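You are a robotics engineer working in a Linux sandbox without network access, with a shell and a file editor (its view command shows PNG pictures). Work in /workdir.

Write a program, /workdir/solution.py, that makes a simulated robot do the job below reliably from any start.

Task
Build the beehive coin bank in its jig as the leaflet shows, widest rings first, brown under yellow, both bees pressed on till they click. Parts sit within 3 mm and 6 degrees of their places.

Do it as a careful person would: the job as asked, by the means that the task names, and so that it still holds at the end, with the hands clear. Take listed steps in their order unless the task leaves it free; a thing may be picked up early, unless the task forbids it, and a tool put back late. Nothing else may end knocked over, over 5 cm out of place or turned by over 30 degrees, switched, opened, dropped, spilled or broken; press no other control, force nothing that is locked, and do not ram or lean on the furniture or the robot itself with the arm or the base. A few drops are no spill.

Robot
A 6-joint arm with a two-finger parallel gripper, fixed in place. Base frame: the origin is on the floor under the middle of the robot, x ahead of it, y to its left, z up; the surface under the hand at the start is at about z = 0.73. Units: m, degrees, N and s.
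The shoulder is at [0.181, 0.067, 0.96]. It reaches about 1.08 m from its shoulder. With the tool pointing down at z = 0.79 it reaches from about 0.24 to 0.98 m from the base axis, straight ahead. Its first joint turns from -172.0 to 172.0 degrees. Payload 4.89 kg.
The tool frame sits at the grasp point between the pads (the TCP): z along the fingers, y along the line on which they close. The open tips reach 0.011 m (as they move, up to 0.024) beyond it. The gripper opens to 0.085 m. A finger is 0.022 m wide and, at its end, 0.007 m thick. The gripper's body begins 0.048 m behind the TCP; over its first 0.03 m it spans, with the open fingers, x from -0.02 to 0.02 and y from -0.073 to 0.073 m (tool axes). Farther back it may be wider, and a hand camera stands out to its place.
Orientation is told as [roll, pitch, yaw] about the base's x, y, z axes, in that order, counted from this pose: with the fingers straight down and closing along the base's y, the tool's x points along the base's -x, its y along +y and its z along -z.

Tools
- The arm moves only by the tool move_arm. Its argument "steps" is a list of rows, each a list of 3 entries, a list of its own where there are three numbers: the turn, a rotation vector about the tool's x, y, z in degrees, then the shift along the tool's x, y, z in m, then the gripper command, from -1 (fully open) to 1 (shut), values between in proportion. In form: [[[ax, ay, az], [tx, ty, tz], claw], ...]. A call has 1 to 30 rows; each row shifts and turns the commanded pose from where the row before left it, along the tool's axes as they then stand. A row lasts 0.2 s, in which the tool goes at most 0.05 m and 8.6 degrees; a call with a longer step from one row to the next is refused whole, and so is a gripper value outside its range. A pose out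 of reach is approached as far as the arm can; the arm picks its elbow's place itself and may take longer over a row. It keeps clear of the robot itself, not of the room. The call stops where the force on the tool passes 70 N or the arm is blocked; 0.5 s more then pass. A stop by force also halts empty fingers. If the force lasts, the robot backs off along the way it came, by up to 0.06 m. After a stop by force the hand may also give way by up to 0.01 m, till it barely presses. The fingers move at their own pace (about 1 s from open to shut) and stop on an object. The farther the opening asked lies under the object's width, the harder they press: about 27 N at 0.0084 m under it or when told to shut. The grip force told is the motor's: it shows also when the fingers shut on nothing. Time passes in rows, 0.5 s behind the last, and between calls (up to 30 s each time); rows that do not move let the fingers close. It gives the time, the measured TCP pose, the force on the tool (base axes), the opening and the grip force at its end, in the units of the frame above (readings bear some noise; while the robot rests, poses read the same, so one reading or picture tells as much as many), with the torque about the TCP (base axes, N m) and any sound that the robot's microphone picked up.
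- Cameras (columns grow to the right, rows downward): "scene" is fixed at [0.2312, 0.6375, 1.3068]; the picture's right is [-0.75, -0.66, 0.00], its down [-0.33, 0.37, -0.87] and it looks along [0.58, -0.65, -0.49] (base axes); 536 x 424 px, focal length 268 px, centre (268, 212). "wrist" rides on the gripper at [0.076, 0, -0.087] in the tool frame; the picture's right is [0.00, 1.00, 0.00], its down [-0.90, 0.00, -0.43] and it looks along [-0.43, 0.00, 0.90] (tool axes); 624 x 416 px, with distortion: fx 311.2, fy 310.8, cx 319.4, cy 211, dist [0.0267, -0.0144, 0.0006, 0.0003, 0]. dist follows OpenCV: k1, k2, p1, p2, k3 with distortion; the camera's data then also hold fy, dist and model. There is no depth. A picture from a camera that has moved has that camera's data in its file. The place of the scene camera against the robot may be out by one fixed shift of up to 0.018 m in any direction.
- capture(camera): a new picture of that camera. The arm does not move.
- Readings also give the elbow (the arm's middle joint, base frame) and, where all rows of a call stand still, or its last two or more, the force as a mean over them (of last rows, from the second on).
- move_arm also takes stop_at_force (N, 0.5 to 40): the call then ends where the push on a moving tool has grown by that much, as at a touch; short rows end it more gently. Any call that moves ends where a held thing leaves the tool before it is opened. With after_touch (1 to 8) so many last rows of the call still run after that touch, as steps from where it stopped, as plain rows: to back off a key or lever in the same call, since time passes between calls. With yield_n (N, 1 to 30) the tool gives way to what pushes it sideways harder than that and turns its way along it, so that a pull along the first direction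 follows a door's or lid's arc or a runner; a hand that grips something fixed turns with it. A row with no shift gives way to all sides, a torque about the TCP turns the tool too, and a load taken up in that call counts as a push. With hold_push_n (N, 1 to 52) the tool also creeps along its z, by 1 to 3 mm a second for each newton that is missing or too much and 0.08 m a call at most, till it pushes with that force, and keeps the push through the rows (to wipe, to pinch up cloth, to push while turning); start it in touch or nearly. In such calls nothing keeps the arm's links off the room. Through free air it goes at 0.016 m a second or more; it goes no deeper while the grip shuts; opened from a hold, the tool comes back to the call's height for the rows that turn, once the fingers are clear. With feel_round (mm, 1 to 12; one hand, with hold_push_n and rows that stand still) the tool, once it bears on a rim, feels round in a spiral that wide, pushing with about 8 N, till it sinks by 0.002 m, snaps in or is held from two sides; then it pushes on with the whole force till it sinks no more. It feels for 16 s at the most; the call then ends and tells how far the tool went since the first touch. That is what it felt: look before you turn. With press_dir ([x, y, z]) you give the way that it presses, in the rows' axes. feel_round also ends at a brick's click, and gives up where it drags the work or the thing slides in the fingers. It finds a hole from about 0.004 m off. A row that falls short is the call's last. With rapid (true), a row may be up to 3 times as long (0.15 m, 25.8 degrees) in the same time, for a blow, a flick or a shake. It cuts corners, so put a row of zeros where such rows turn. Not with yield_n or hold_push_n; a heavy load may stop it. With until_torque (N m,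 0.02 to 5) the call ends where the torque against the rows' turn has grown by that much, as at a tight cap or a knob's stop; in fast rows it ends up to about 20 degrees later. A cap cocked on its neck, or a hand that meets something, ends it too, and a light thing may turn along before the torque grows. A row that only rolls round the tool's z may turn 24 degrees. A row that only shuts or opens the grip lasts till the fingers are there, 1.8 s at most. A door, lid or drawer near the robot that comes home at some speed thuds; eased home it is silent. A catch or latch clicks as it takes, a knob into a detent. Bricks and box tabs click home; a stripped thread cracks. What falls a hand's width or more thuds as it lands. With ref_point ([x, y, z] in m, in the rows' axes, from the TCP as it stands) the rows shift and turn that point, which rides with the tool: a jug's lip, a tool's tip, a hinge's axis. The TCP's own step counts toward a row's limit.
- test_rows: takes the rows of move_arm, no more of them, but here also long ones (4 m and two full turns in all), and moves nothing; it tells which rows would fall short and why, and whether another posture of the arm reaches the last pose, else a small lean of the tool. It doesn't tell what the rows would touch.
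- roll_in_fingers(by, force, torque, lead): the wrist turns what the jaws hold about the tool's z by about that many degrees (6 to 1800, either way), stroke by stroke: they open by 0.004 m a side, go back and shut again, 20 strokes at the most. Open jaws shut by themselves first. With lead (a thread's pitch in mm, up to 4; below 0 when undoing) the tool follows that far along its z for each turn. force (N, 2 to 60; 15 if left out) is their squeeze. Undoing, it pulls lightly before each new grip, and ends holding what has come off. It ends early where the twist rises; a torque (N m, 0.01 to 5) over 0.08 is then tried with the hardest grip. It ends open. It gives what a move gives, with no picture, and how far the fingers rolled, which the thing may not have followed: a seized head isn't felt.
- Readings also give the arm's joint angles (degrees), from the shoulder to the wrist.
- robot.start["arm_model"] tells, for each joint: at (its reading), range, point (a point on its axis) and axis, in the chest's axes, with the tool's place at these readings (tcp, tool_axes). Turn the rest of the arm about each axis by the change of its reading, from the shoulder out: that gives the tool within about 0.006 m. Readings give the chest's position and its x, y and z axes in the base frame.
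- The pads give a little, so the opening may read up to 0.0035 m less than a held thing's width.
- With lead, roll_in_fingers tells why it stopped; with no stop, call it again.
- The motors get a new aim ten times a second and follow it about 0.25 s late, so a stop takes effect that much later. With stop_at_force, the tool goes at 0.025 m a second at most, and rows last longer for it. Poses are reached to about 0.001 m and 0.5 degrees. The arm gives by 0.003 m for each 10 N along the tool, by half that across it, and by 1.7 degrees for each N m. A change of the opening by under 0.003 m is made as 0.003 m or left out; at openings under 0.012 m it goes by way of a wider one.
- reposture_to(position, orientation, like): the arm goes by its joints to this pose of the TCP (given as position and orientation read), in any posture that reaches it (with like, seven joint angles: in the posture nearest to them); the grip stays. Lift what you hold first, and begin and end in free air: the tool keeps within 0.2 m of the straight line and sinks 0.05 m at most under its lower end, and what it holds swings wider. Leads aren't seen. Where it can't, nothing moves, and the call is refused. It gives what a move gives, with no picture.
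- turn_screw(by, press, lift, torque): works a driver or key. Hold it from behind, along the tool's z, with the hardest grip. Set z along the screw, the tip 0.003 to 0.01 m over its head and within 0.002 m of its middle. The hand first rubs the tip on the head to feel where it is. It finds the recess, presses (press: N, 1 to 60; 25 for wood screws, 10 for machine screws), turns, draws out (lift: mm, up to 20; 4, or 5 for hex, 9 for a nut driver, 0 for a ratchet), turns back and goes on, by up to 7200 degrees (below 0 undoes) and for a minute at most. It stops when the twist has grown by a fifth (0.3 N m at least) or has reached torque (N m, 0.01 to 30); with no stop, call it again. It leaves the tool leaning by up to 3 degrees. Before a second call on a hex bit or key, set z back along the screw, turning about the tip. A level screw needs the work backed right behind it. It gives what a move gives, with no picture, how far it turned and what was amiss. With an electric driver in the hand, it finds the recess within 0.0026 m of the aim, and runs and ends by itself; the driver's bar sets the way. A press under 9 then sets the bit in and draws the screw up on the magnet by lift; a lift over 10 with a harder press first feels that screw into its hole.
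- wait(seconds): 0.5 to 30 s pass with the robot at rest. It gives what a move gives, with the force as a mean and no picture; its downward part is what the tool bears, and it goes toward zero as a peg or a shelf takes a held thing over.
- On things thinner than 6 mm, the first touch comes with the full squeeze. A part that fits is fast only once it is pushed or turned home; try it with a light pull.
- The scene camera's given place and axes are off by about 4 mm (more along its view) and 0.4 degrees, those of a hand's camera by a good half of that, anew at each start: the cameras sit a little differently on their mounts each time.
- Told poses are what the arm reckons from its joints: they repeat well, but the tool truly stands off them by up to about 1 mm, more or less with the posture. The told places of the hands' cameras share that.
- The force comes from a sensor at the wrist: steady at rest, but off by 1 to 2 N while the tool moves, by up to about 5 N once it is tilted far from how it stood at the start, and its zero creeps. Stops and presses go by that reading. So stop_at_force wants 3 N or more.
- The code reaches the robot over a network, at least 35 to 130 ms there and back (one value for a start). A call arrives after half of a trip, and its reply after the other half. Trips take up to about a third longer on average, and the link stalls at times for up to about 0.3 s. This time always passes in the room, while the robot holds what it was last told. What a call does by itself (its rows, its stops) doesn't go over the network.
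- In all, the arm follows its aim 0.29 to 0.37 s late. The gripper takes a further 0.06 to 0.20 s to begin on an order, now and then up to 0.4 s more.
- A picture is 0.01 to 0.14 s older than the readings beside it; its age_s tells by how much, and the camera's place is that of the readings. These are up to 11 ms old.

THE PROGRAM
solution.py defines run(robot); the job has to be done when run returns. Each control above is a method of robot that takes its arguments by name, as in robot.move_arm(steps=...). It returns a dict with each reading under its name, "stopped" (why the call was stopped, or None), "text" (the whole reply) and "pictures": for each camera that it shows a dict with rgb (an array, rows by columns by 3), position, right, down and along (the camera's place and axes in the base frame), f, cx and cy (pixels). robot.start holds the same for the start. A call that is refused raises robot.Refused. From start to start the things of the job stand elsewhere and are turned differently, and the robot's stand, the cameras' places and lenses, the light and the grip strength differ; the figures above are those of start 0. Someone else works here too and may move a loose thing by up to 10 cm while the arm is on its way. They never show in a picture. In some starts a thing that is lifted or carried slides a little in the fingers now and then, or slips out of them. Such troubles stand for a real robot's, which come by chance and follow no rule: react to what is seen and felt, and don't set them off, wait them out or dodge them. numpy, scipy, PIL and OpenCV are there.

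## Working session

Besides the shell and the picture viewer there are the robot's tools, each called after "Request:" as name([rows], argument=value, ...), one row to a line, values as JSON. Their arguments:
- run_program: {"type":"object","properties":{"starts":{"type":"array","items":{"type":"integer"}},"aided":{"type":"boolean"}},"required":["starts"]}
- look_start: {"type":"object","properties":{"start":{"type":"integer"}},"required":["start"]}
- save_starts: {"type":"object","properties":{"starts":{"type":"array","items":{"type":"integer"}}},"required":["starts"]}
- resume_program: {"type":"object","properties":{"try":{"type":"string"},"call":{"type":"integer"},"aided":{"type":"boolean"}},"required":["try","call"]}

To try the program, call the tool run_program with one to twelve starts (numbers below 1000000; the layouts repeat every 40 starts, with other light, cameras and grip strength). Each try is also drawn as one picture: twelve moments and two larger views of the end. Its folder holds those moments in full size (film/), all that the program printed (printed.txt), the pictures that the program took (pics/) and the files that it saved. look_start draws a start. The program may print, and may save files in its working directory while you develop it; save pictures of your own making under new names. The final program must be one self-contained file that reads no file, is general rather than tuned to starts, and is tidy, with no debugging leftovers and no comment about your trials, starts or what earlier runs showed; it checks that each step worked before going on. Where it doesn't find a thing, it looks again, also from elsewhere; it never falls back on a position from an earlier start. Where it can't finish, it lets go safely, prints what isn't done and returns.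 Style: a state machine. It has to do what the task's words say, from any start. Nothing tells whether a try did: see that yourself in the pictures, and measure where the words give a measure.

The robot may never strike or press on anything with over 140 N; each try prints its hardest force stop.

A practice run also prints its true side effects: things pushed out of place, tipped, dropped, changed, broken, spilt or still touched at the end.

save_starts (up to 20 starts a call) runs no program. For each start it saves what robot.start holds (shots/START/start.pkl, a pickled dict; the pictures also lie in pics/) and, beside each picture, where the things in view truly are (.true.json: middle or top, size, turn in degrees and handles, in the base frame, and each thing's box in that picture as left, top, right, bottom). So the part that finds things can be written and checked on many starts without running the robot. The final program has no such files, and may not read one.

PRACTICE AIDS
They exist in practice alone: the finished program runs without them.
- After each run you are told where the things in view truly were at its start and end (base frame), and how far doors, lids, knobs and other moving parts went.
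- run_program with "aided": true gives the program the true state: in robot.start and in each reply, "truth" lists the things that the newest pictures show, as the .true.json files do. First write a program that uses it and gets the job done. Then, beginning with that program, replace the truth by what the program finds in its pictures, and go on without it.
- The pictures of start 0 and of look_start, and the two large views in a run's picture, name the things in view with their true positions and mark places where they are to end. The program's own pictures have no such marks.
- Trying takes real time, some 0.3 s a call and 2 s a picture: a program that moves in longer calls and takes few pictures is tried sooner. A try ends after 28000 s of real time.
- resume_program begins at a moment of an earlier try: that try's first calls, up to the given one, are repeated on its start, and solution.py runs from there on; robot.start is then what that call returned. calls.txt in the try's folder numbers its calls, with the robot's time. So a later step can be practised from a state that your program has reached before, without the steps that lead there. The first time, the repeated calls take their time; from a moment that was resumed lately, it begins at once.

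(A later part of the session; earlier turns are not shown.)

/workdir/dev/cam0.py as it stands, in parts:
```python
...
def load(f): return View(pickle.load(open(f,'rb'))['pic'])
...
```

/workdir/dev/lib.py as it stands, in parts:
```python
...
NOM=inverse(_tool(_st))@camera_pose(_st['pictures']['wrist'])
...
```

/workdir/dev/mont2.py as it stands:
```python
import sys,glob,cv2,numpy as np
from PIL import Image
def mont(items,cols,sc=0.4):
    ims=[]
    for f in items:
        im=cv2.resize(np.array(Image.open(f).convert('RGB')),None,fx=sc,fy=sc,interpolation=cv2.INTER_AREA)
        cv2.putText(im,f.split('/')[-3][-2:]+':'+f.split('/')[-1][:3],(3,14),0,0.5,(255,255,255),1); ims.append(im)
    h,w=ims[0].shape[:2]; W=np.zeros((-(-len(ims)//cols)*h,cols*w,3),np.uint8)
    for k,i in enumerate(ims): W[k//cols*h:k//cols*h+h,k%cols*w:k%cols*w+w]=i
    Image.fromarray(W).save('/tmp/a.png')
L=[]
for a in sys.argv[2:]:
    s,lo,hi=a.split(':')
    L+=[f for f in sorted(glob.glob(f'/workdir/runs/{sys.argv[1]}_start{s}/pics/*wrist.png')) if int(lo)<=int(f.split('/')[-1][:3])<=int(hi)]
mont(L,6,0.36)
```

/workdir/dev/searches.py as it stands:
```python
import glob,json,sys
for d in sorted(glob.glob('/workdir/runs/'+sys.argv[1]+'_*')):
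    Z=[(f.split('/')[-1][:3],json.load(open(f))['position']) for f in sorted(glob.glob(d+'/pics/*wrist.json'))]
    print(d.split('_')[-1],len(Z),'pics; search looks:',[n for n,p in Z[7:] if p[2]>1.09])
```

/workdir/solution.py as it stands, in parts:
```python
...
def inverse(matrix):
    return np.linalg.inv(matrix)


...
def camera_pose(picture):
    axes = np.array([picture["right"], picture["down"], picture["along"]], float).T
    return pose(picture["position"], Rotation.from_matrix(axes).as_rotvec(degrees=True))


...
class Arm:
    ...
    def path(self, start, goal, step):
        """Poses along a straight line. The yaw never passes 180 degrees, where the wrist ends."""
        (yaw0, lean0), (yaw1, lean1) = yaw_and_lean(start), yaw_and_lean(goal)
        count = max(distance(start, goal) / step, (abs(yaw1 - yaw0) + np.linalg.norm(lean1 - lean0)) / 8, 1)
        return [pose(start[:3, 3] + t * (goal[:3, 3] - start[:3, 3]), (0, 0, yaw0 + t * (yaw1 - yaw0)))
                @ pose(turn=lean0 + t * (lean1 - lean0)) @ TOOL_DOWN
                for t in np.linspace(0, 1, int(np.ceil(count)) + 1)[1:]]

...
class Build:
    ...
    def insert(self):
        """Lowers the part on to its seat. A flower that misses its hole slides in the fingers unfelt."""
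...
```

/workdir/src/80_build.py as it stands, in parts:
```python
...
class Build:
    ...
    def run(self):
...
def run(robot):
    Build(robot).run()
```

Request:
run_program(starts=[104,105,106,107,108,109,110,111,112,113,114,115])

```text
start 104: the program ran to its end; ended at 409 s after 233 calls; force stops 0; side effects: none; picture: runs/047_start104/film.png
truly, at the start (base frame, m): widest brown ring middle [0.735, -0.333, 0.756], turned -90.0 degrees; widest yellow ring middle [0.735, 0.233, 0.756], turned -90.0 degrees; wide brown ring middle [0.798, 0.122, 0.756], turned -90.0 degrees; wide yellow ring middle [0.798, -0.222, 0.756], turned -90.0 degrees; narrow brown ring middle [0.65, -0.222, 0.756], turned -90.0 degrees; narrow yellow ring middle [0.65, 0.122, 0.756], turned -90.0 degrees; narrowest brown ring middle [0.59, 0.233, 0.756], turned -90.0 degrees; narrowest yellow ring middle [0.59, -0.333, 0.756], turned -90.0 degrees; slotted hive roof middle [0.572, -0.05, 0.756], turned -90.0 degrees; pink card flower middle [0.805, -0.095, 0.776], turned -90.0 degrees; blue card flower middle [0.805, -0.005, 0.776], turned -90.0 degrees; bee cap middle [0.572, 0.032, 0.763], turned -90.0 degrees; bee cap middle [0.572, -0.132, 0.763], turned -90.0 degrees
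truly, at the end (base frame, m): widest brown ring middle [0.691, -0.05, 0.774], turned -90.0 degrees; widest yellow ring middle [0.691, -0.05, 0.786], turned -90.0 degrees; wide brown ring middle [0.691, -0.05, 0.798], turned -90.0 degrees; wide yellow ring middle [0.691, -0.05, 0.81], turned -90.0 degrees; narrow brown ring middle [0.691, -0.05, 0.822], turned -90.0 degrees; narrow yellow ring middle [0.691, -0.05, 0.834], turned -90.0 degrees; narrowest brown ring middle [0.691, -0.05, 0.846], turned -90.0 degrees; narrowest yellow ring middle [0.691, -0.05, 0.858], turned -90.0 degrees; slotted hive roof middle [0.691, -0.05, 0.87], turned -90.0 degrees; pink card flower middle [0.654, 0.017, 0.782], turned -90.0 degrees; blue card flower middle [0.655, -0.118, 0.782], turned -90.0 degrees; bee cap middle [0.691, -0.028, 0.891], turned -90.0 degrees; bee cap middle [0.691, -0.072, 0.891], turned -90.0 degrees; hive plinth middle [0.691, -0.05, 0.82], turned -90.0 degrees; beehive board middle [0.69, -0.05, 0.747], turned -90.0 degrees
The beehive is built.

start 105: the program ran to its end; ended at 445 s after 269 calls; force stops 0; side effects: none; picture: runs/047_start105/film.png
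truly, at the start (base frame, m): widest brown ring middle [0.835, -0.233, 0.756], turned -90.0 degrees; widest yellow ring middle [0.835, 0.333, 0.756], turned -90.0 degrees; wide brown ring middle [0.898, 0.222, 0.756], turned -90.0 degrees; wide yellow ring middle [0.898, -0.122, 0.756], turned -90.0 degrees; narrow brown ring middle [0.75, -0.122, 0.756], turned -90.0 degrees; narrow yellow ring middle [0.75, 0.222, 0.756], turned -90.0 degrees; narrowest brown ring middle [0.69, 0.333, 0.756], turned -90.0 degrees; narrowest yellow ring middle [0.69, -0.233, 0.756], turned -90.0 degrees; slotted hive roof middle [0.672, 0.05, 0.756], turned -90.0 degrees; pink card flower middle [0.905, 0.005, 0.776], turned -90.0 degrees; blue card flower middle [0.905, 0.095, 0.776], turned -90.0 degrees; bee cap middle [0.672, 0.132, 0.763], turned -90.0 degrees; bee cap middle [0.672, -0.032, 0.763], turned -90.0 degrees; hive plinth middle [0.79, 0.05, 0.82], turned -90.0 degrees; beehive board middle [0.79, 0.05, 0.747], turned -90.0 degrees
truly, at the end (base frame, m): widest brown ring middle [0.789, 0.05, 0.774], turned -90.0 degrees; widest yellow ring middle [0.789, 0.05, 0.786], turned -90.0 degrees; wide brown ring middle [0.79, 0.05, 0.798], turned -90.0 degrees; wide yellow ring middle [0.79, 0.05, 0.81], turned -90.0 degrees; narrow brown ring middle [0.79, 0.05, 0.822], turned -90.0 degrees; narrow yellow ring middle [0.79, 0.05, 0.834], turned -90.0 degrees; narrowest brown ring middle [0.79, 0.049, 0.846], turned -90.0 degrees; narrowest yellow ring middle [0.79, 0.049, 0.858], turned -90.0 degrees; slotted hive roof middle [0.79, 0.049, 0.87], turned -90.0 degrees; pink card flower middle [0.754, 0.118, 0.782], turned -94.0 degrees; blue card flower middle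 [0.754, -0.018, 0.782], turned -90.0 degrees; bee cap middle [0.79, 0.072, 0.891], turned -90.0 degrees; bee cap middle [0.79, 0.028, 0.891], turned -90.0 degrees; hive plinth middle [0.79, 0.05, 0.82], turned -90.0 degrees; beehive board middle [0.79, 0.05, 0.747], turned -90.0 degrees
The beehive is built.

start 106: the program ran to its end; ended at 424 s after 253 calls; force stops 0; side effects: none; picture: runs/047_start106/film.png
truly, at the start (base frame, m): widest brown ring middle [0.835, -0.233, 0.756], turned -90.0 degrees; widest yellow ring middle [0.835, 0.333, 0.756], turned -90.0 degrees; wide brown ring middle [0.898, 0.222, 0.756], turned -90.0 degrees; wide yellow ring middle [0.898, -0.122, 0.756], turned -90.0 degrees; narrow brown ring middle [0.75, -0.122, 0.756], turned -90.0 degrees; narrow yellow ring middle [0.75, 0.222, 0.756], turned -90.0 degrees; narrowest brown ring middle [0.69, 0.333, 0.756], turned -90.0 degrees; narrowest yellow ring middle [0.69, -0.233, 0.756], turned -90.0 degrees; slotted hive roof middle [0.672, 0.05, 0.756], turned -90.0 degrees; pink card flower middle [0.905, 0.005, 0.776], turned -90.0 degrees; blue card flower middle [0.905, 0.095, 0.776], turned -90.0 degrees; bee cap middle [0.672, 0.132, 0.763], turned -90.0 degrees; bee cap middle [0.672, -0.032, 0.763], turned -90.0 degrees; hive plinth middle [0.79, 0.05, 0.82], turned -90.0 degrees; beehive board middle [0.79, 0.05, 0.747], turned -90.0 degrees
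truly, at the end (base frame, m): widest brown ring middle [0.79, 0.049, 0.774], turned -90.0 degrees; widest yellow ring middle [0.79, 0.049, 0.786], turned -90.0 degrees; wide brown ring middle [0.79, 0.049, 0.798], turned -90.0 degrees; wide yellow ring middle [0.79, 0.05, 0.81], turned -90.0 degrees; narrow brown ring middle [0.79, 0.051, 0.822], turned -90.0 degrees; narrow yellow ring middle [0.789, 0.05, 0.834], turned -90.0 degrees; narrowest brown ring middle [0.789, 0.05, 0.846], turned -90.0 degrees; narrowest yellow ring middle [0.79, 0.05, 0.858], turned -90.0 degrees; slotted hive roof middle [0.79, 0.049, 0.87], turned -90.0 degrees; pink card flower middle [0.754, 0.117, 0.782], turned -89.0 degrees; blue card flower middle [0.753, -0.018, 0.782], turned -90.0 degrees; bee cap middle [0.79, 0.072, 0.891], turned -90.0 degrees; bee cap middle [0.79, 0.028, 0.891], turned -90.0 degrees; hive plinth middle [0.79, 0.05, 0.82], turned -90.0 degrees; beehive board middle [0.79, 0.05, 0.747], turned -90.0 degrees
The beehive is built.

start 107: the program ran to its end; ended at 379 s after 233 calls; force stops 0; side effects: none; picture: runs/047_start107/film.png
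truly, at the start (base frame, m): widest brown ring middle [0.835, -0.233, 0.756], turned -90.0 degrees; widest yellow ring middle [0.835, 0.333, 0.756], turned -90.0 degrees; wide brown ring middle [0.898, 0.222, 0.756], turned -90.0 degrees; wide yellow ring middle [0.898, -0.122, 0.756], turned -90.0 degrees; narrow brown ring middle [0.75, -0.122, 0.756], turned -90.0 degrees; narrow yellow ring middle [0.75, 0.222, 0.756], turned -90.0 degrees; narrowest brown ring middle [0.69, 0.333, 0.756], turned -90.0 degrees; narrowest yellow ring middle [0.69, -0.233, 0.756], turned -90.0 degrees; slotted hive roof middle [0.672, 0.05, 0.756], turned -90.0 degrees; pink card flower middle [0.905, 0.005, 0.776], turned -90.0 degrees; blue card flower middle [0.905, 0.095, 0.776], turned -90.0 degrees; bee cap middle [0.672, 0.132, 0.763], turned -90.0 degrees; bee cap middle [0.672, -0.032, 0.763], turned -90.0 degrees; hive plinth middle [0.79, 0.05, 0.82], turned -90.0 degrees; beehive board middle [0.79, 0.05, 0.747], turned -90.0 degrees
truly, at the end (base frame, m): widest brown ring middle [0.791, 0.049, 0.774], turned -90.0 degrees; widest yellow ring middle [0.79, 0.049, 0.786], turned -90.0 degrees; wide brown ring middle [0.791, 0.049, 0.798], turned -90.0 degrees; wide yellow ring middle [0.791, 0.05, 0.81], turned -90.0 degrees; narrow brown ring middle [0.79, 0.05, 0.822], turned -90.0 degrees; narrow yellow ring middle [0.791, 0.049, 0.834], turned -90.0 degrees; narrowest brown ring middle [0.791, 0.049, 0.846], turned -90.0 degrees; narrowest yellow ring middle [0.79, 0.05, 0.858], turned -90.0 degrees; slotted hive roof middle [0.791, 0.05, 0.87], turned -90.0 degrees; pink card flower middle [0.754, 0.118, 0.782], turned -90.0 degrees; blue card flower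 middle [0.755, -0.018, 0.782], turned -90.0 degrees; bee cap middle [0.79, 0.072, 0.891], turned -90.0 degrees; bee cap middle [0.79, 0.028, 0.891], turned -90.0 degrees; hive plinth middle [0.79, 0.05, 0.82], turned -90.0 degrees; beehive board middle [0.79, 0.05, 0.747], turned -90.0 degrees
The beehive is built.

start 108: the program ran to its end; ended at 451 s after 249 calls; force stops 0; side effects: none; picture: runs/047_start108/film.png
truly, at the start (base frame, m): widest brown ring middle [0.885, -0.283, 0.756], turned -90.0 degrees; widest yellow ring middle [0.885, 0.283, 0.756], turned -90.0 degrees; wide brown ring middle [0.948, 0.172, 0.756], turned -90.0 degrees; wide yellow ring middle [0.948, -0.172, 0.756], turned -90.0 degrees; narrow brown ring middle [0.8, -0.172, 0.756], turned -90.0 degrees; narrow yellow ring middle [0.8, 0.172, 0.756], turned -90.0 degrees; narrowest brown ring middle [0.74, 0.283, 0.756], turned -90.0 degrees; narrowest yellow ring middle [0.74, -0.283, 0.756], turned -90.0 degrees; slotted hive roof middle [0.722, 0.0, 0.756], turned -90.0 degrees; pink card flower middle [0.955, -0.045, 0.776], turned -90.0 degrees; blue card flower middle [0.955, 0.045, 0.776], turned -90.0 degrees; bee cap middle [0.722, 0.082, 0.763], turned -90.0 degrees; bee cap middle [0.722, -0.082, 0.763], turned -90.0 degrees
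truly, at the end (base frame, m): widest brown ring middle [0.84, -0.001, 0.774], turned -90.0 degrees; widest yellow ring middle [0.84, 0.0, 0.786], turned -90.0 degrees; wide brown ring middle [0.84, -0.001, 0.798], turned -90.0 degrees; wide yellow ring middle [0.84, 0.0, 0.81], turned -90.0 degrees; narrow brown ring middle [0.841, -0.001, 0.822], turned -90.0 degrees; narrow yellow ring middle [0.84, 0.0, 0.834], turned -90.0 degrees; narrowest brown ring middle [0.84, 0.0, 0.846], turned -90.0 degrees; narrowest yellow ring middle [0.839, 0.0, 0.858], turned -90.0 degrees; slotted hive roof middle [0.839, 0.0, 0.87], turned -90.0 degrees; pink card flower middle [0.804, 0.068, 0.782], turned -90.0 degrees; blue card flower middle [0.805, -0.068, 0.782], turned -90.0 degrees; bee cap middle [0.84, 0.022, 0.891], turned -90.0 degrees; bee cap middle [0.84, -0.022, 0.891], turned -90.0 degrees; hive plinth middle [0.84, 0.0, 0.82], turned -90.0 degrees; beehive board middle [0.84, 0.0, 0.747], turned -90.0 degrees
The beehive is built.

start 109: the program ran to its end; ended at 399 s after 234 calls; force stops 0; side effects: none; picture: runs/047_start109/film.png
truly, at the start (base frame, m): widest brown ring middle [0.885, -0.233, 0.756], turned -90.0 degrees; widest yellow ring middle [0.885, 0.333, 0.756], turned -90.0 degrees; wide brown ring middle [0.948, 0.222, 0.756], turned -90.0 degrees; wide yellow ring middle [0.948, -0.122, 0.756], turned -90.0 degrees; narrow brown ring middle [0.8, -0.122, 0.756], turned -90.0 degrees; narrow yellow ring middle [0.8, 0.222, 0.756], turned -90.0 degrees; narrowest brown ring middle [0.74, 0.333, 0.756], turned -90.0 degrees; narrowest yellow ring middle [0.74, -0.233, 0.756], turned -90.0 degrees; slotted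 hive roof middle [0.722, 0.05, 0.756], turned -90.0 degrees; pink card flower middle [0.955, 0.005, 0.776], turned -90.0 degrees; blue card flower middle [0.955, 0.095, 0.776], turned -90.0 degrees; bee cap middle [0.722, 0.132, 0.763], turned -90.0 degrees; bee cap middle [0.722, -0.032, 0.763], turned -90.0 degrees
truly, at the end (base frame, m): widest brown ring middle [0.84, 0.049, 0.774], turned -90.0 degrees; widest yellow ring middle [0.841, 0.049, 0.786], turned -90.0 degrees; wide brown ring middle [0.84, 0.05, 0.798], turned -90.0 degrees; wide yellow ring middle [0.841, 0.049, 0.81], turned -90.0 degrees; narrow brown ring middle [0.841, 0.049, 0.822], turned -90.0 degrees; narrow yellow ring middle [0.84, 0.05, 0.834], turned -90.0 degrees; narrowest brown ring middle [0.841, 0.049, 0.846], turned -90.0 degrees; narrowest yellow ring middle [0.841, 0.05, 0.858], turned -90.0 degrees; slotted hive roof middle [0.841, 0.05, 0.87], turned -90.0 degrees; pink card flower middle [0.804, 0.118, 0.782], turned -90.0 degrees; blue card flower middle [0.805, -0.018, 0.782], turned -91.0 degrees; bee cap middle [0.84, 0.072, 0.891], turned -90.0 degrees; bee cap middle [0.84, 0.028, 0.891], turned -91.0 degrees; hive plinth middle [0.84, 0.05, 0.82], turned -90.0 degrees; beehive board middle [0.84, 0.05, 0.747], turned -90.0 degrees
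The beehive is built.

start 110: the program ran to its end; ended at 400 s after 242 calls; force stops 0; side effects: none; picture: runs/047_start110/film.png
truly, at the start (base frame, m): widest brown ring middle [0.785, -0.333, 0.756], turned -90.0 degrees; widest yellow ring middle [0.785, 0.233, 0.756], turned -90.0 degrees; wide brown ring middle [0.848, 0.122, 0.756], turned -90.0 degrees; wide yellow ring middle [0.848, -0.222, 0.756], turned -90.0 degrees; narrow brown ring middle [0.7, -0.222, 0.756], turned -90.0 degrees; narrow yellow ring middle [0.7, 0.122, 0.756], turned -90.0 degrees; narrowest brown ring middle [0.64, 0.233, 0.756], turned -90.0 degrees; narrowest yellow ring middle [0.64, -0.333, 0.756], turned -90.0 degrees; slotted hive roof middle [0.622, -0.05, 0.756], turned -90.0 degrees; pink card flower middle [0.855, -0.095, 0.776], turned -90.0 degrees; blue card flower middle [0.855, -0.005, 0.776], turned -90.0 degrees; bee cap middle [0.622, 0.032, 0.763], turned -90.0 degrees; bee cap middle [0.622, -0.132, 0.763], turned -90.0 degrees
truly, at the end (base frame, m): widest brown ring middle [0.74, -0.051, 0.774], turned -90.0 degrees; widest yellow ring middle [0.741, -0.05, 0.786], turned -90.0 degrees; wide brown ring middle [0.741, -0.051, 0.798], turned -90.0 degrees; wide yellow ring middle [0.74, -0.051, 0.81], turned -90.0 degrees; narrow brown ring middle [0.741, -0.05, 0.822], turned -90.0 degrees; narrow yellow ring middle [0.74, -0.05, 0.834], turned -90.0 degrees; narrowest brown ring middle [0.74, -0.051, 0.846], turned -90.0 degrees; narrowest yellow ring middle [0.74, -0.051, 0.858], turned -90.0 degrees; slotted hive roof middle [0.74, -0.05, 0.87], turned -90.0 degrees; pink card flower middle [0.704, 0.018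, 0.782], turned -90.0 degrees; blue card flower middle [0.704, -0.118, 0.782], turned -90.0 degrees; bee cap middle [0.74, -0.028, 0.891], turned -90.0 degrees; bee cap middle [0.74, -0.072, 0.891], turned -90.0 degrees; hive plinth middle [0.74, -0.05, 0.82], turned -90.0 degrees; beehive board middle [0.74, -0.05, 0.747], turned -90.0 degrees
The beehive is built.

start 111: the program ran to its end; ended at 442 s after 242 calls; force stops 0; side effects: none; picture: runs/047_start111/film.png
truly, at the start (base frame, m): widest brown ring middle [0.835, -0.233, 0.756], turned -90.0 degrees; widest yellow ring middle [0.835, 0.333, 0.756], turned -90.0 degrees; wide brown ring middle [0.898, 0.222, 0.756], turned -90.0 degrees; wide yellow ring middle [0.898, -0.122, 0.756], turned -90.0 degrees; narrow brown ring middle [0.75, -0.122, 0.756], turned -90.0 degrees; narrow yellow ring middle [0.75, 0.222, 0.756], turned -90.0 degrees; narrowest brown ring middle [0.69, 0.333, 0.756], turned -90.0 degrees; narrowest yellow ring middle [0.69, -0.233, 0.756], turned -90.0 degrees; slotted hive roof middle [0.672, 0.05, 0.756], turned -90.0 degrees; pink card flower middle [0.905, 0.005, 0.776], turned -90.0 degrees; blue card flower middle [0.905, 0.095, 0.776], turned -90.0 degrees; bee cap middle [0.672, 0.132, 0.763], turned -90.0 degrees; bee cap middle [0.672, -0.032, 0.763], turned -90.0 degrees
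truly, at the end (base frame, m): widest brown ring middle [0.791, 0.05, 0.774], turned -90.0 degrees; widest yellow ring middle [0.79, 0.05, 0.786], turned -90.0 degrees; wide brown ring middle [0.79, 0.05, 0.798], turned -90.0 degrees; wide yellow ring middle [0.791, 0.051, 0.81], turned -90.0 degrees; narrow brown ring middle [0.79, 0.051, 0.822], turned -90.0 degrees; narrow yellow ring middle [0.791, 0.05, 0.834], turned -90.0 degrees; narrowest brown ring middle [0.79, 0.051, 0.846], turned -90.0 degrees; narrowest yellow ring middle [0.79, 0.051, 0.858], turned -90.0 degrees; slotted hive roof middle [0.791, 0.05, 0.87], turned -90.0 degrees; pink card flower middle [0.754, 0.118, 0.782], turned -90.0 degrees; blue card flower middle [0.754, -0.018, 0.782], turned -90.0 degrees; bee cap middle [0.79, 0.072, 0.891], turned -90.0 degrees; bee cap middle [0.79, 0.028, 0.891], turned -90.0 degrees; hive plinth middle [0.79, 0.05, 0.82], turned -90.0 degrees; beehive board middle [0.79, 0.05, 0.747], turned -90.0 degrees
The beehive is built.

start 112: the program ran to its end; ended at 420 s after 242 calls; force stops 0; side effects: none; picture: runs/047_start112/film.png
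truly, at the start (base frame, m): widest brown ring middle [0.835, -0.233, 0.756], turned -90.0 degrees; widest yellow ring middle [0.835, 0.333, 0.756], turned -90.0 degrees; wide brown ring middle [0.898, 0.222, 0.756], turned -90.0 degrees; wide yellow ring middle [0.898, -0.122, 0.756], turned -90.0 degrees; narrow brown ring middle [0.75, -0.122, 0.756], turned -90.0 degrees; narrow yellow ring middle [0.75, 0.222, 0.756], turned -90.0 degrees; narrowest brown ring middle [0.69, 0.333, 0.756], turned -90.0 degrees; narrowest yellow ring middle [0.69, -0.233, 0.756], turned -90.0 degrees; slotted hive roof middle [0.672, 0.05, 0.756], turned -90.0 degrees; pink card flower middle [0.905, 0.005, 0.776], turned -90.0 degrees; blue card flower middle [0.905, 0.095, 0.776], turned -90.0 degrees; bee cap middle [0.672, 0.132, 0.763], turned -90.0 degrees; bee cap middle [0.672, -0.032, 0.763], turned -90.0 degrees; hive plinth middle [0.79, 0.05, 0.82], turned -90.0 degrees; beehive board middle [0.79, 0.05, 0.747], turned -90.0 degrees
truly, at the end (base frame, m): widest brown ring middle [0.79, 0.049, 0.774], turned -90.0 degrees; widest yellow ring middle [0.79, 0.05, 0.786], turned -90.0 degrees; wide brown ring middle [0.79, 0.049, 0.798], turned -90.0 degrees; wide yellow ring middle [0.789, 0.05, 0.81], turned -90.0 degrees; narrow brown ring middle [0.789, 0.05, 0.822], turned -90.0 degrees; narrow yellow ring middle [0.79, 0.049, 0.834], turned -90.0 degrees; narrowest brown ring middle [0.79, 0.049, 0.846], turned -90.0 degrees; narrowest yellow ring middle [0.79, 0.05, 0.858], turned -90.0 degrees; slotted hive roof middle [0.79, 0.05, 0.87], turned -90.0 degrees; pink card flower middle [0.754, 0.118, 0.782], turned -91.0 degrees; blue card flower middle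 [0.753, -0.018, 0.782], turned -90.0 degrees; bee cap middle [0.79, 0.072, 0.891], turned -90.0 degrees; bee cap middle [0.79, 0.028, 0.891], turned -90.0 degrees; hive plinth middle [0.79, 0.05, 0.82], turned -90.0 degrees; beehive board middle [0.79, 0.05, 0.747], turned -90.0 degrees
The beehive is built.

start 113: the program ran to its end; ended at 382 s after 233 calls; force stops 0; side effects: none; picture: runs/047_start113/film.png
truly, at the start (base frame, m): widest brown ring middle [0.835, -0.233, 0.756], turned -90.0 degrees; widest yellow ring middle [0.835, 0.333, 0.756], turned -90.0 degrees; wide brown ring middle [0.898, 0.222, 0.756], turned -90.0 degrees; wide yellow ring middle [0.898, -0.122, 0.756], turned -90.0 degrees; narrow brown ring middle [0.75, -0.122, 0.756], turned -90.0 degrees; narrow yellow ring middle [0.75, 0.222, 0.756], turned -90.0 degrees; narrowest brown ring middle [0.69, 0.333, 0.756], turned -90.0 degrees; narrowest yellow ring middle [0.69, -0.233, 0.756], turned -90.0 degrees; slotted hive roof middle [0.672, 0.05, 0.756], turned -90.0 degrees; pink card flower middle [0.905, 0.005, 0.776], turned -90.0 degrees; blue card flower middle [0.905, 0.095, 0.776], turned -90.0 degrees; bee cap middle [0.672, 0.132, 0.763], turned -90.0 degrees; bee cap middle [0.672, -0.032, 0.763], turned -90.0 degrees
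truly, at the end (base frame, m): widest brown ring middle [0.791, 0.049, 0.774], turned -90.0 degrees; widest yellow ring middle [0.791, 0.05, 0.786], turned -90.0 degrees; wide brown ring middle [0.79, 0.05, 0.798], turned -90.0 degrees; wide yellow ring middle [0.791, 0.05, 0.81], turned -90.0 degrees; narrow brown ring middle [0.79, 0.049, 0.822], turned -90.0 degrees; narrow yellow ring middle [0.791, 0.049, 0.834], turned -90.0 degrees; narrowest brown ring middle [0.79, 0.05, 0.846], turned -90.0 degrees; narrowest yellow ring middle [0.791, 0.05, 0.858], turned -90.0 degrees; slotted hive roof middle [0.791, 0.05, 0.87], turned -90.0 degrees; pink card flower middle [0.754, 0.118, 0.782], turned -90.0 degrees; blue card flower middle [0.755, -0.018, 0.782], turned -89.0 degrees; bee cap middle [0.79, 0.072, 0.891], turned -90.0 degrees; bee cap middle [0.79, 0.028, 0.891], turned -90.0 degrees; hive plinth middle [0.79, 0.05, 0.82], turned -90.0 degrees; beehive board middle [0.79, 0.05, 0.747], turned -90.0 degrees
The beehive is built.

start 114: the program ran to its end; ended at 376 s after 233 calls; force stops 0; side effects: none; picture: runs/047_start114/film.png
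truly, at the start (base frame, m): widest brown ring middle [0.885, -0.233, 0.756], turned -90.0 degrees; widest yellow ring middle [0.885, 0.333, 0.756], turned -90.0 degrees; wide brown ring middle [0.948, 0.222, 0.756], turned -90.0 degrees; wide yellow ring middle [0.948, -0.122, 0.756], turned -90.0 degrees; narrow brown ring middle [0.8, -0.122, 0.756], turned -90.0 degrees; narrow yellow ring middle [0.8, 0.222, 0.756], turned -90.0 degrees; narrowest brown ring middle [0.74, 0.333, 0.756], turned -90.0 degrees; narrowest yellow ring middle [0.74, -0.233, 0.756], turned -90.0 degrees; slotted hive roof middle [0.722, 0.05, 0.756], turned -90.0 degrees; pink card flower middle [0.955, 0.005, 0.776], turned -90.0 degrees; blue card flower middle [0.955, 0.095, 0.776], turned -90.0 degrees; bee cap middle [0.722, 0.132, 0.763], turned -90.0 degrees; bee cap middle [0.722, -0.032, 0.763], turned -90.0 degrees; hive plinth middle [0.84, 0.05, 0.82], turned -90.0 degrees
truly, at the end (base frame, m): widest brown ring middle [0.841, 0.05, 0.774], turned -90.0 degrees; widest yellow ring middle [0.84, 0.05, 0.786], turned -90.0 degrees; wide brown ring middle [0.84, 0.05, 0.798], turned -89.0 degrees; wide yellow ring middle [0.841, 0.049, 0.81], turned -90.0 degrees; narrow brown ring middle [0.84, 0.049, 0.822], turned -90.0 degrees; narrow yellow ring middle [0.84, 0.05, 0.834], turned -90.0 degrees; narrowest brown ring middle [0.841, 0.05, 0.846], turned -90.0 degrees; narrowest yellow ring middle [0.841, 0.05, 0.858], turned -90.0 degrees; slotted hive roof middle [0.841, 0.051, 0.87], turned -90.0 degrees; pink card flower middle [0.804, 0.118, 0.782], turned -91.0 degrees; blue card flower middle [0.804, -0.018, 0.782], turned -90.0 degrees; bee cap middle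 [0.84, 0.072, 0.891], turned -90.0 degrees; bee cap middle [0.84, 0.028, 0.891], turned -90.0 degrees; hive plinth middle [0.84, 0.05, 0.82], turned -90.0 degrees; beehive board middle [0.84, 0.05, 0.747], turned -90.0 degrees
The beehive is built.

start 115: the program ran to its end; ended at 412 s after 256 calls; force stops 0; side effects: none; picture: runs/047_start115/film.png
truly, at the start (base frame, m): widest brown ring middle [0.835, -0.233, 0.756], turned -90.0 degrees; widest yellow ring middle [0.835, 0.333, 0.756], turned -90.0 degrees; wide brown ring middle [0.898, 0.222, 0.756], turned -90.0 degrees; wide yellow ring middle [0.898, -0.122, 0.756], turned -90.0 degrees; narrow brown ring middle [0.75, -0.122, 0.756], turned -90.0 degrees; narrow yellow ring middle [0.75, 0.222, 0.756], turned -90.0 degrees; narrowest brown ring middle [0.69, 0.333, 0.756], turned -90.0 degrees; narrowest yellow ring middle [0.69, -0.233, 0.756], turned -90.0 degrees; slotted hive roof middle [0.672, 0.05, 0.756], turned -90.0 degrees; pink card flower middle [0.905, 0.005, 0.776], turned -90.0 degrees; blue card flower middle [0.905, 0.095, 0.776], turned -90.0 degrees; bee cap middle [0.672, 0.132, 0.763], turned -90.0 degrees; bee cap middle [0.672, -0.032, 0.763], turned -90.0 degrees; hive plinth middle [0.79, 0.05, 0.82], turned -90.0 degrees; beehive board middle [0.79, 0.05, 0.747], turned -90.0 degrees
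truly, at the end (base frame, m): widest brown ring middle [0.79, 0.05, 0.774], turned -90.0 degrees; widest yellow ring middle [0.791, 0.049, 0.786], turned -89.0 degrees; wide brown ring middle [0.79, 0.049, 0.798], turned -90.0 degrees; wide yellow ring middle [0.791, 0.05, 0.81], turned -90.0 degrees; narrow brown ring middle [0.79, 0.05, 0.822], turned -90.0 degrees; narrow yellow ring middle [0.79, 0.05, 0.834], turned -91.0 degrees; narrowest brown ring middle [0.791, 0.05, 0.846], turned -90.0 degrees; narrowest yellow ring middle [0.79, 0.05, 0.858], turned -90.0 degrees; slotted hive roof middle [0.791, 0.05, 0.87], turned -90.0 degrees; pink card flower middle [0.755, 0.118, 0.782], turned -91.0 degrees; blue card flower middle [0.755, -0.019, 0.782], turned -90.0 degrees; bee cap middle [0.79, 0.072, 0.891], turned -90.0 degrees; bee cap middle [0.79, 0.028, 0.891], turned -90.0 degrees; hive plinth middle [0.79, 0.05, 0.82], turned -90.0 degrees; beehive board middle [0.79, 0.05, 0.747], turned -90.0 degrees
The beehive is built.
```

```bash
cd /workdir; cmp solution.py runs/047_start115/solution.py && echo same; python3 dev/searches.py 047; cat > /tmp/t.py <<'E'
import sys; sys.path.insert(0,'/workdir/dev')
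from lib import *
import re
S={104:(.69,-.05),105:(.79,.05),106:(.79,.05),107:(.79,.05),108:(.84,0),109:(.84,.05),110:(.74,-.05),111:(.79,.05),112:(.79,.05),113:(.79,.05),114:(.84,.05),115:(.79,.05)}
for s,c in S.items():
    o=''
    for f in sorted(glob.glob(f'/workdir/runs/047_start{s}/pics/*wrist.json'))[6:]:
        t=camera_pose(json.load(open(f)))@inverse(NOM); x,y,z=t[:3,3]-(*c,0)
        on=abs(x)<0.06 and abs(y)<0.08
        # S search, h over hive, f/F flower hole low/high, l look at a part, g fingers round a part
        o+='S' if z>1.005 else (('f' if z<0.83 else 'F' if z<0.9 else 'v') if abs(y)>0.055 else 'h') if on else 'g' if z<0.79 or (z<0.82 and x>0.08 and abs(y)<0.1) else 'l'
    print(s,o)
E
python3 /tmp/t.py
```

```text
same
start104 61 pics; search looks: []
start105 70 pics; search looks: ['079', '081', '084']
start106 68 pics; search looks: ['204', '206', '209']
start107 61 pics; search looks: []
start108 63 pics; search looks: []
start109 61 pics; search looks: []
start110 63 pics; search looks: []
start111 61 pics; search looks: []
start112 61 pics; search looks: []
start113 61 pics; search looks: []
start114 61 pics; search looks: []
start115 67 pics; search looks: []
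104 lghhlghhlghhlghhlghhlghhlghhlghhlghhlghhlghhlgFfvlgFfvh
105 lghhlghhlgSSSlghhlghhlghhlghhlghhlghhllghhlghhlghhlgFfvFfvlgFfvh
106 lghhlghhlghhlghhlgllghhlghhlghhlghhlghhSSShlghhlghhlgFfvlgFfvh
107 lghhlghhlghhlghhlghhlghhlghhlghhlghhlghhlghhlgFfvlgFfvh
108 llghhlghhlghhlghhlghhlghhlghhlghhlghhlghhlghhlgFfvlggFfvh
109 lghhlghhlghhlghhlghhlghhlghhlghhlghhlghhlghhlgFfvlgFfvh
110 lllghhlghhlghhlghhlghhlghhlghhlghhlghhlghhlghhlgFfvlgFfvh
111 lghhlghhlghhlghhlghhlghhlghhlghhlghhlghhlghhlgFfvlgFfvh
112 lghhlghhlghhlghhlghhlghhlghhlghhlghhlghhlghhlgFfvlgFfvh
113 lghhlghhlghhlghhlghhlghhlghhlghhlghhlghhlghhlgFfvlgFfvh
114 lghhlghhlghhlghhlghhlghhlghhlghhlghhlghhlghhlgFfvlgFfvh
115 lghhlghhlghhlghhlghhlghhlgllghhlghhlghhlghhlghhlgFfvFfvlgFfvh
```

```bash
cd /workdir && python3 - <<'E'
import glob,subprocess
def nums(s): return [f.split('/')[-1][:3] for f in sorted(glob.glob(f'runs/047_start{s}/pics/*wrist.json'))[6:]]
a=nums(105); b=nums(106); c=nums(115); d=nums(108)
args=[f'105:{a[9]}:{a[10]}',f'105:{a[13]}:{a[13]}',f'105:{a[53]}:{a[53]}',f'105:{a[55]}:{a[57]}',f'106:{b[37]}:{b[41]}',f'106:{b[44]}:{b[44]}',f'115:{c[52]}:{c[52]}',f'115:{c[55]}:{c[55]}',f'108:{d[50]}:{d[52]}']
subprocess.run(['python3','dev/mont2.py','047']+args)
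E
```

```text
(no output)
```

View /tmp/a.png

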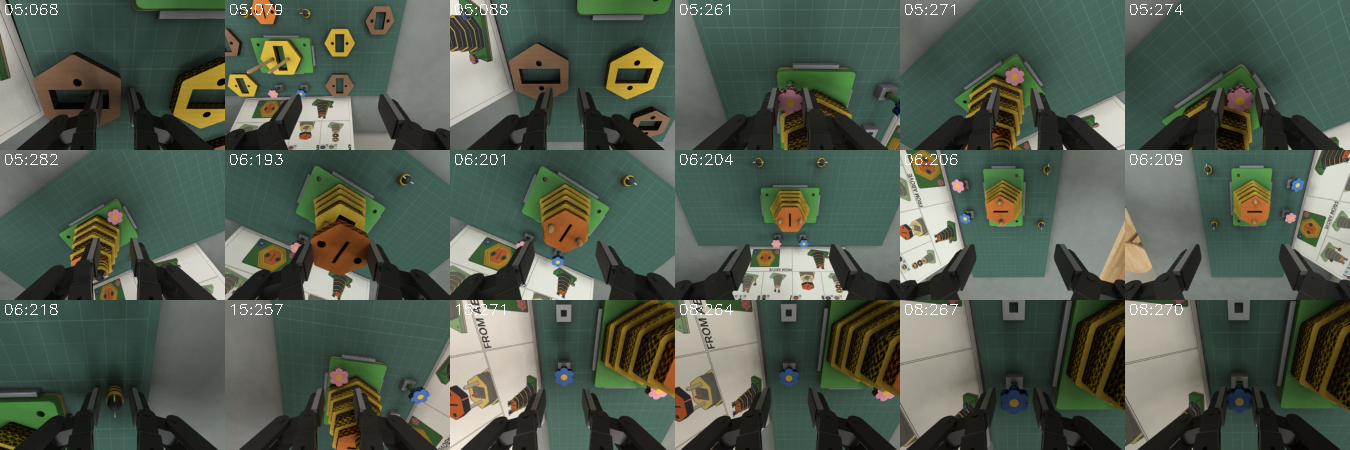

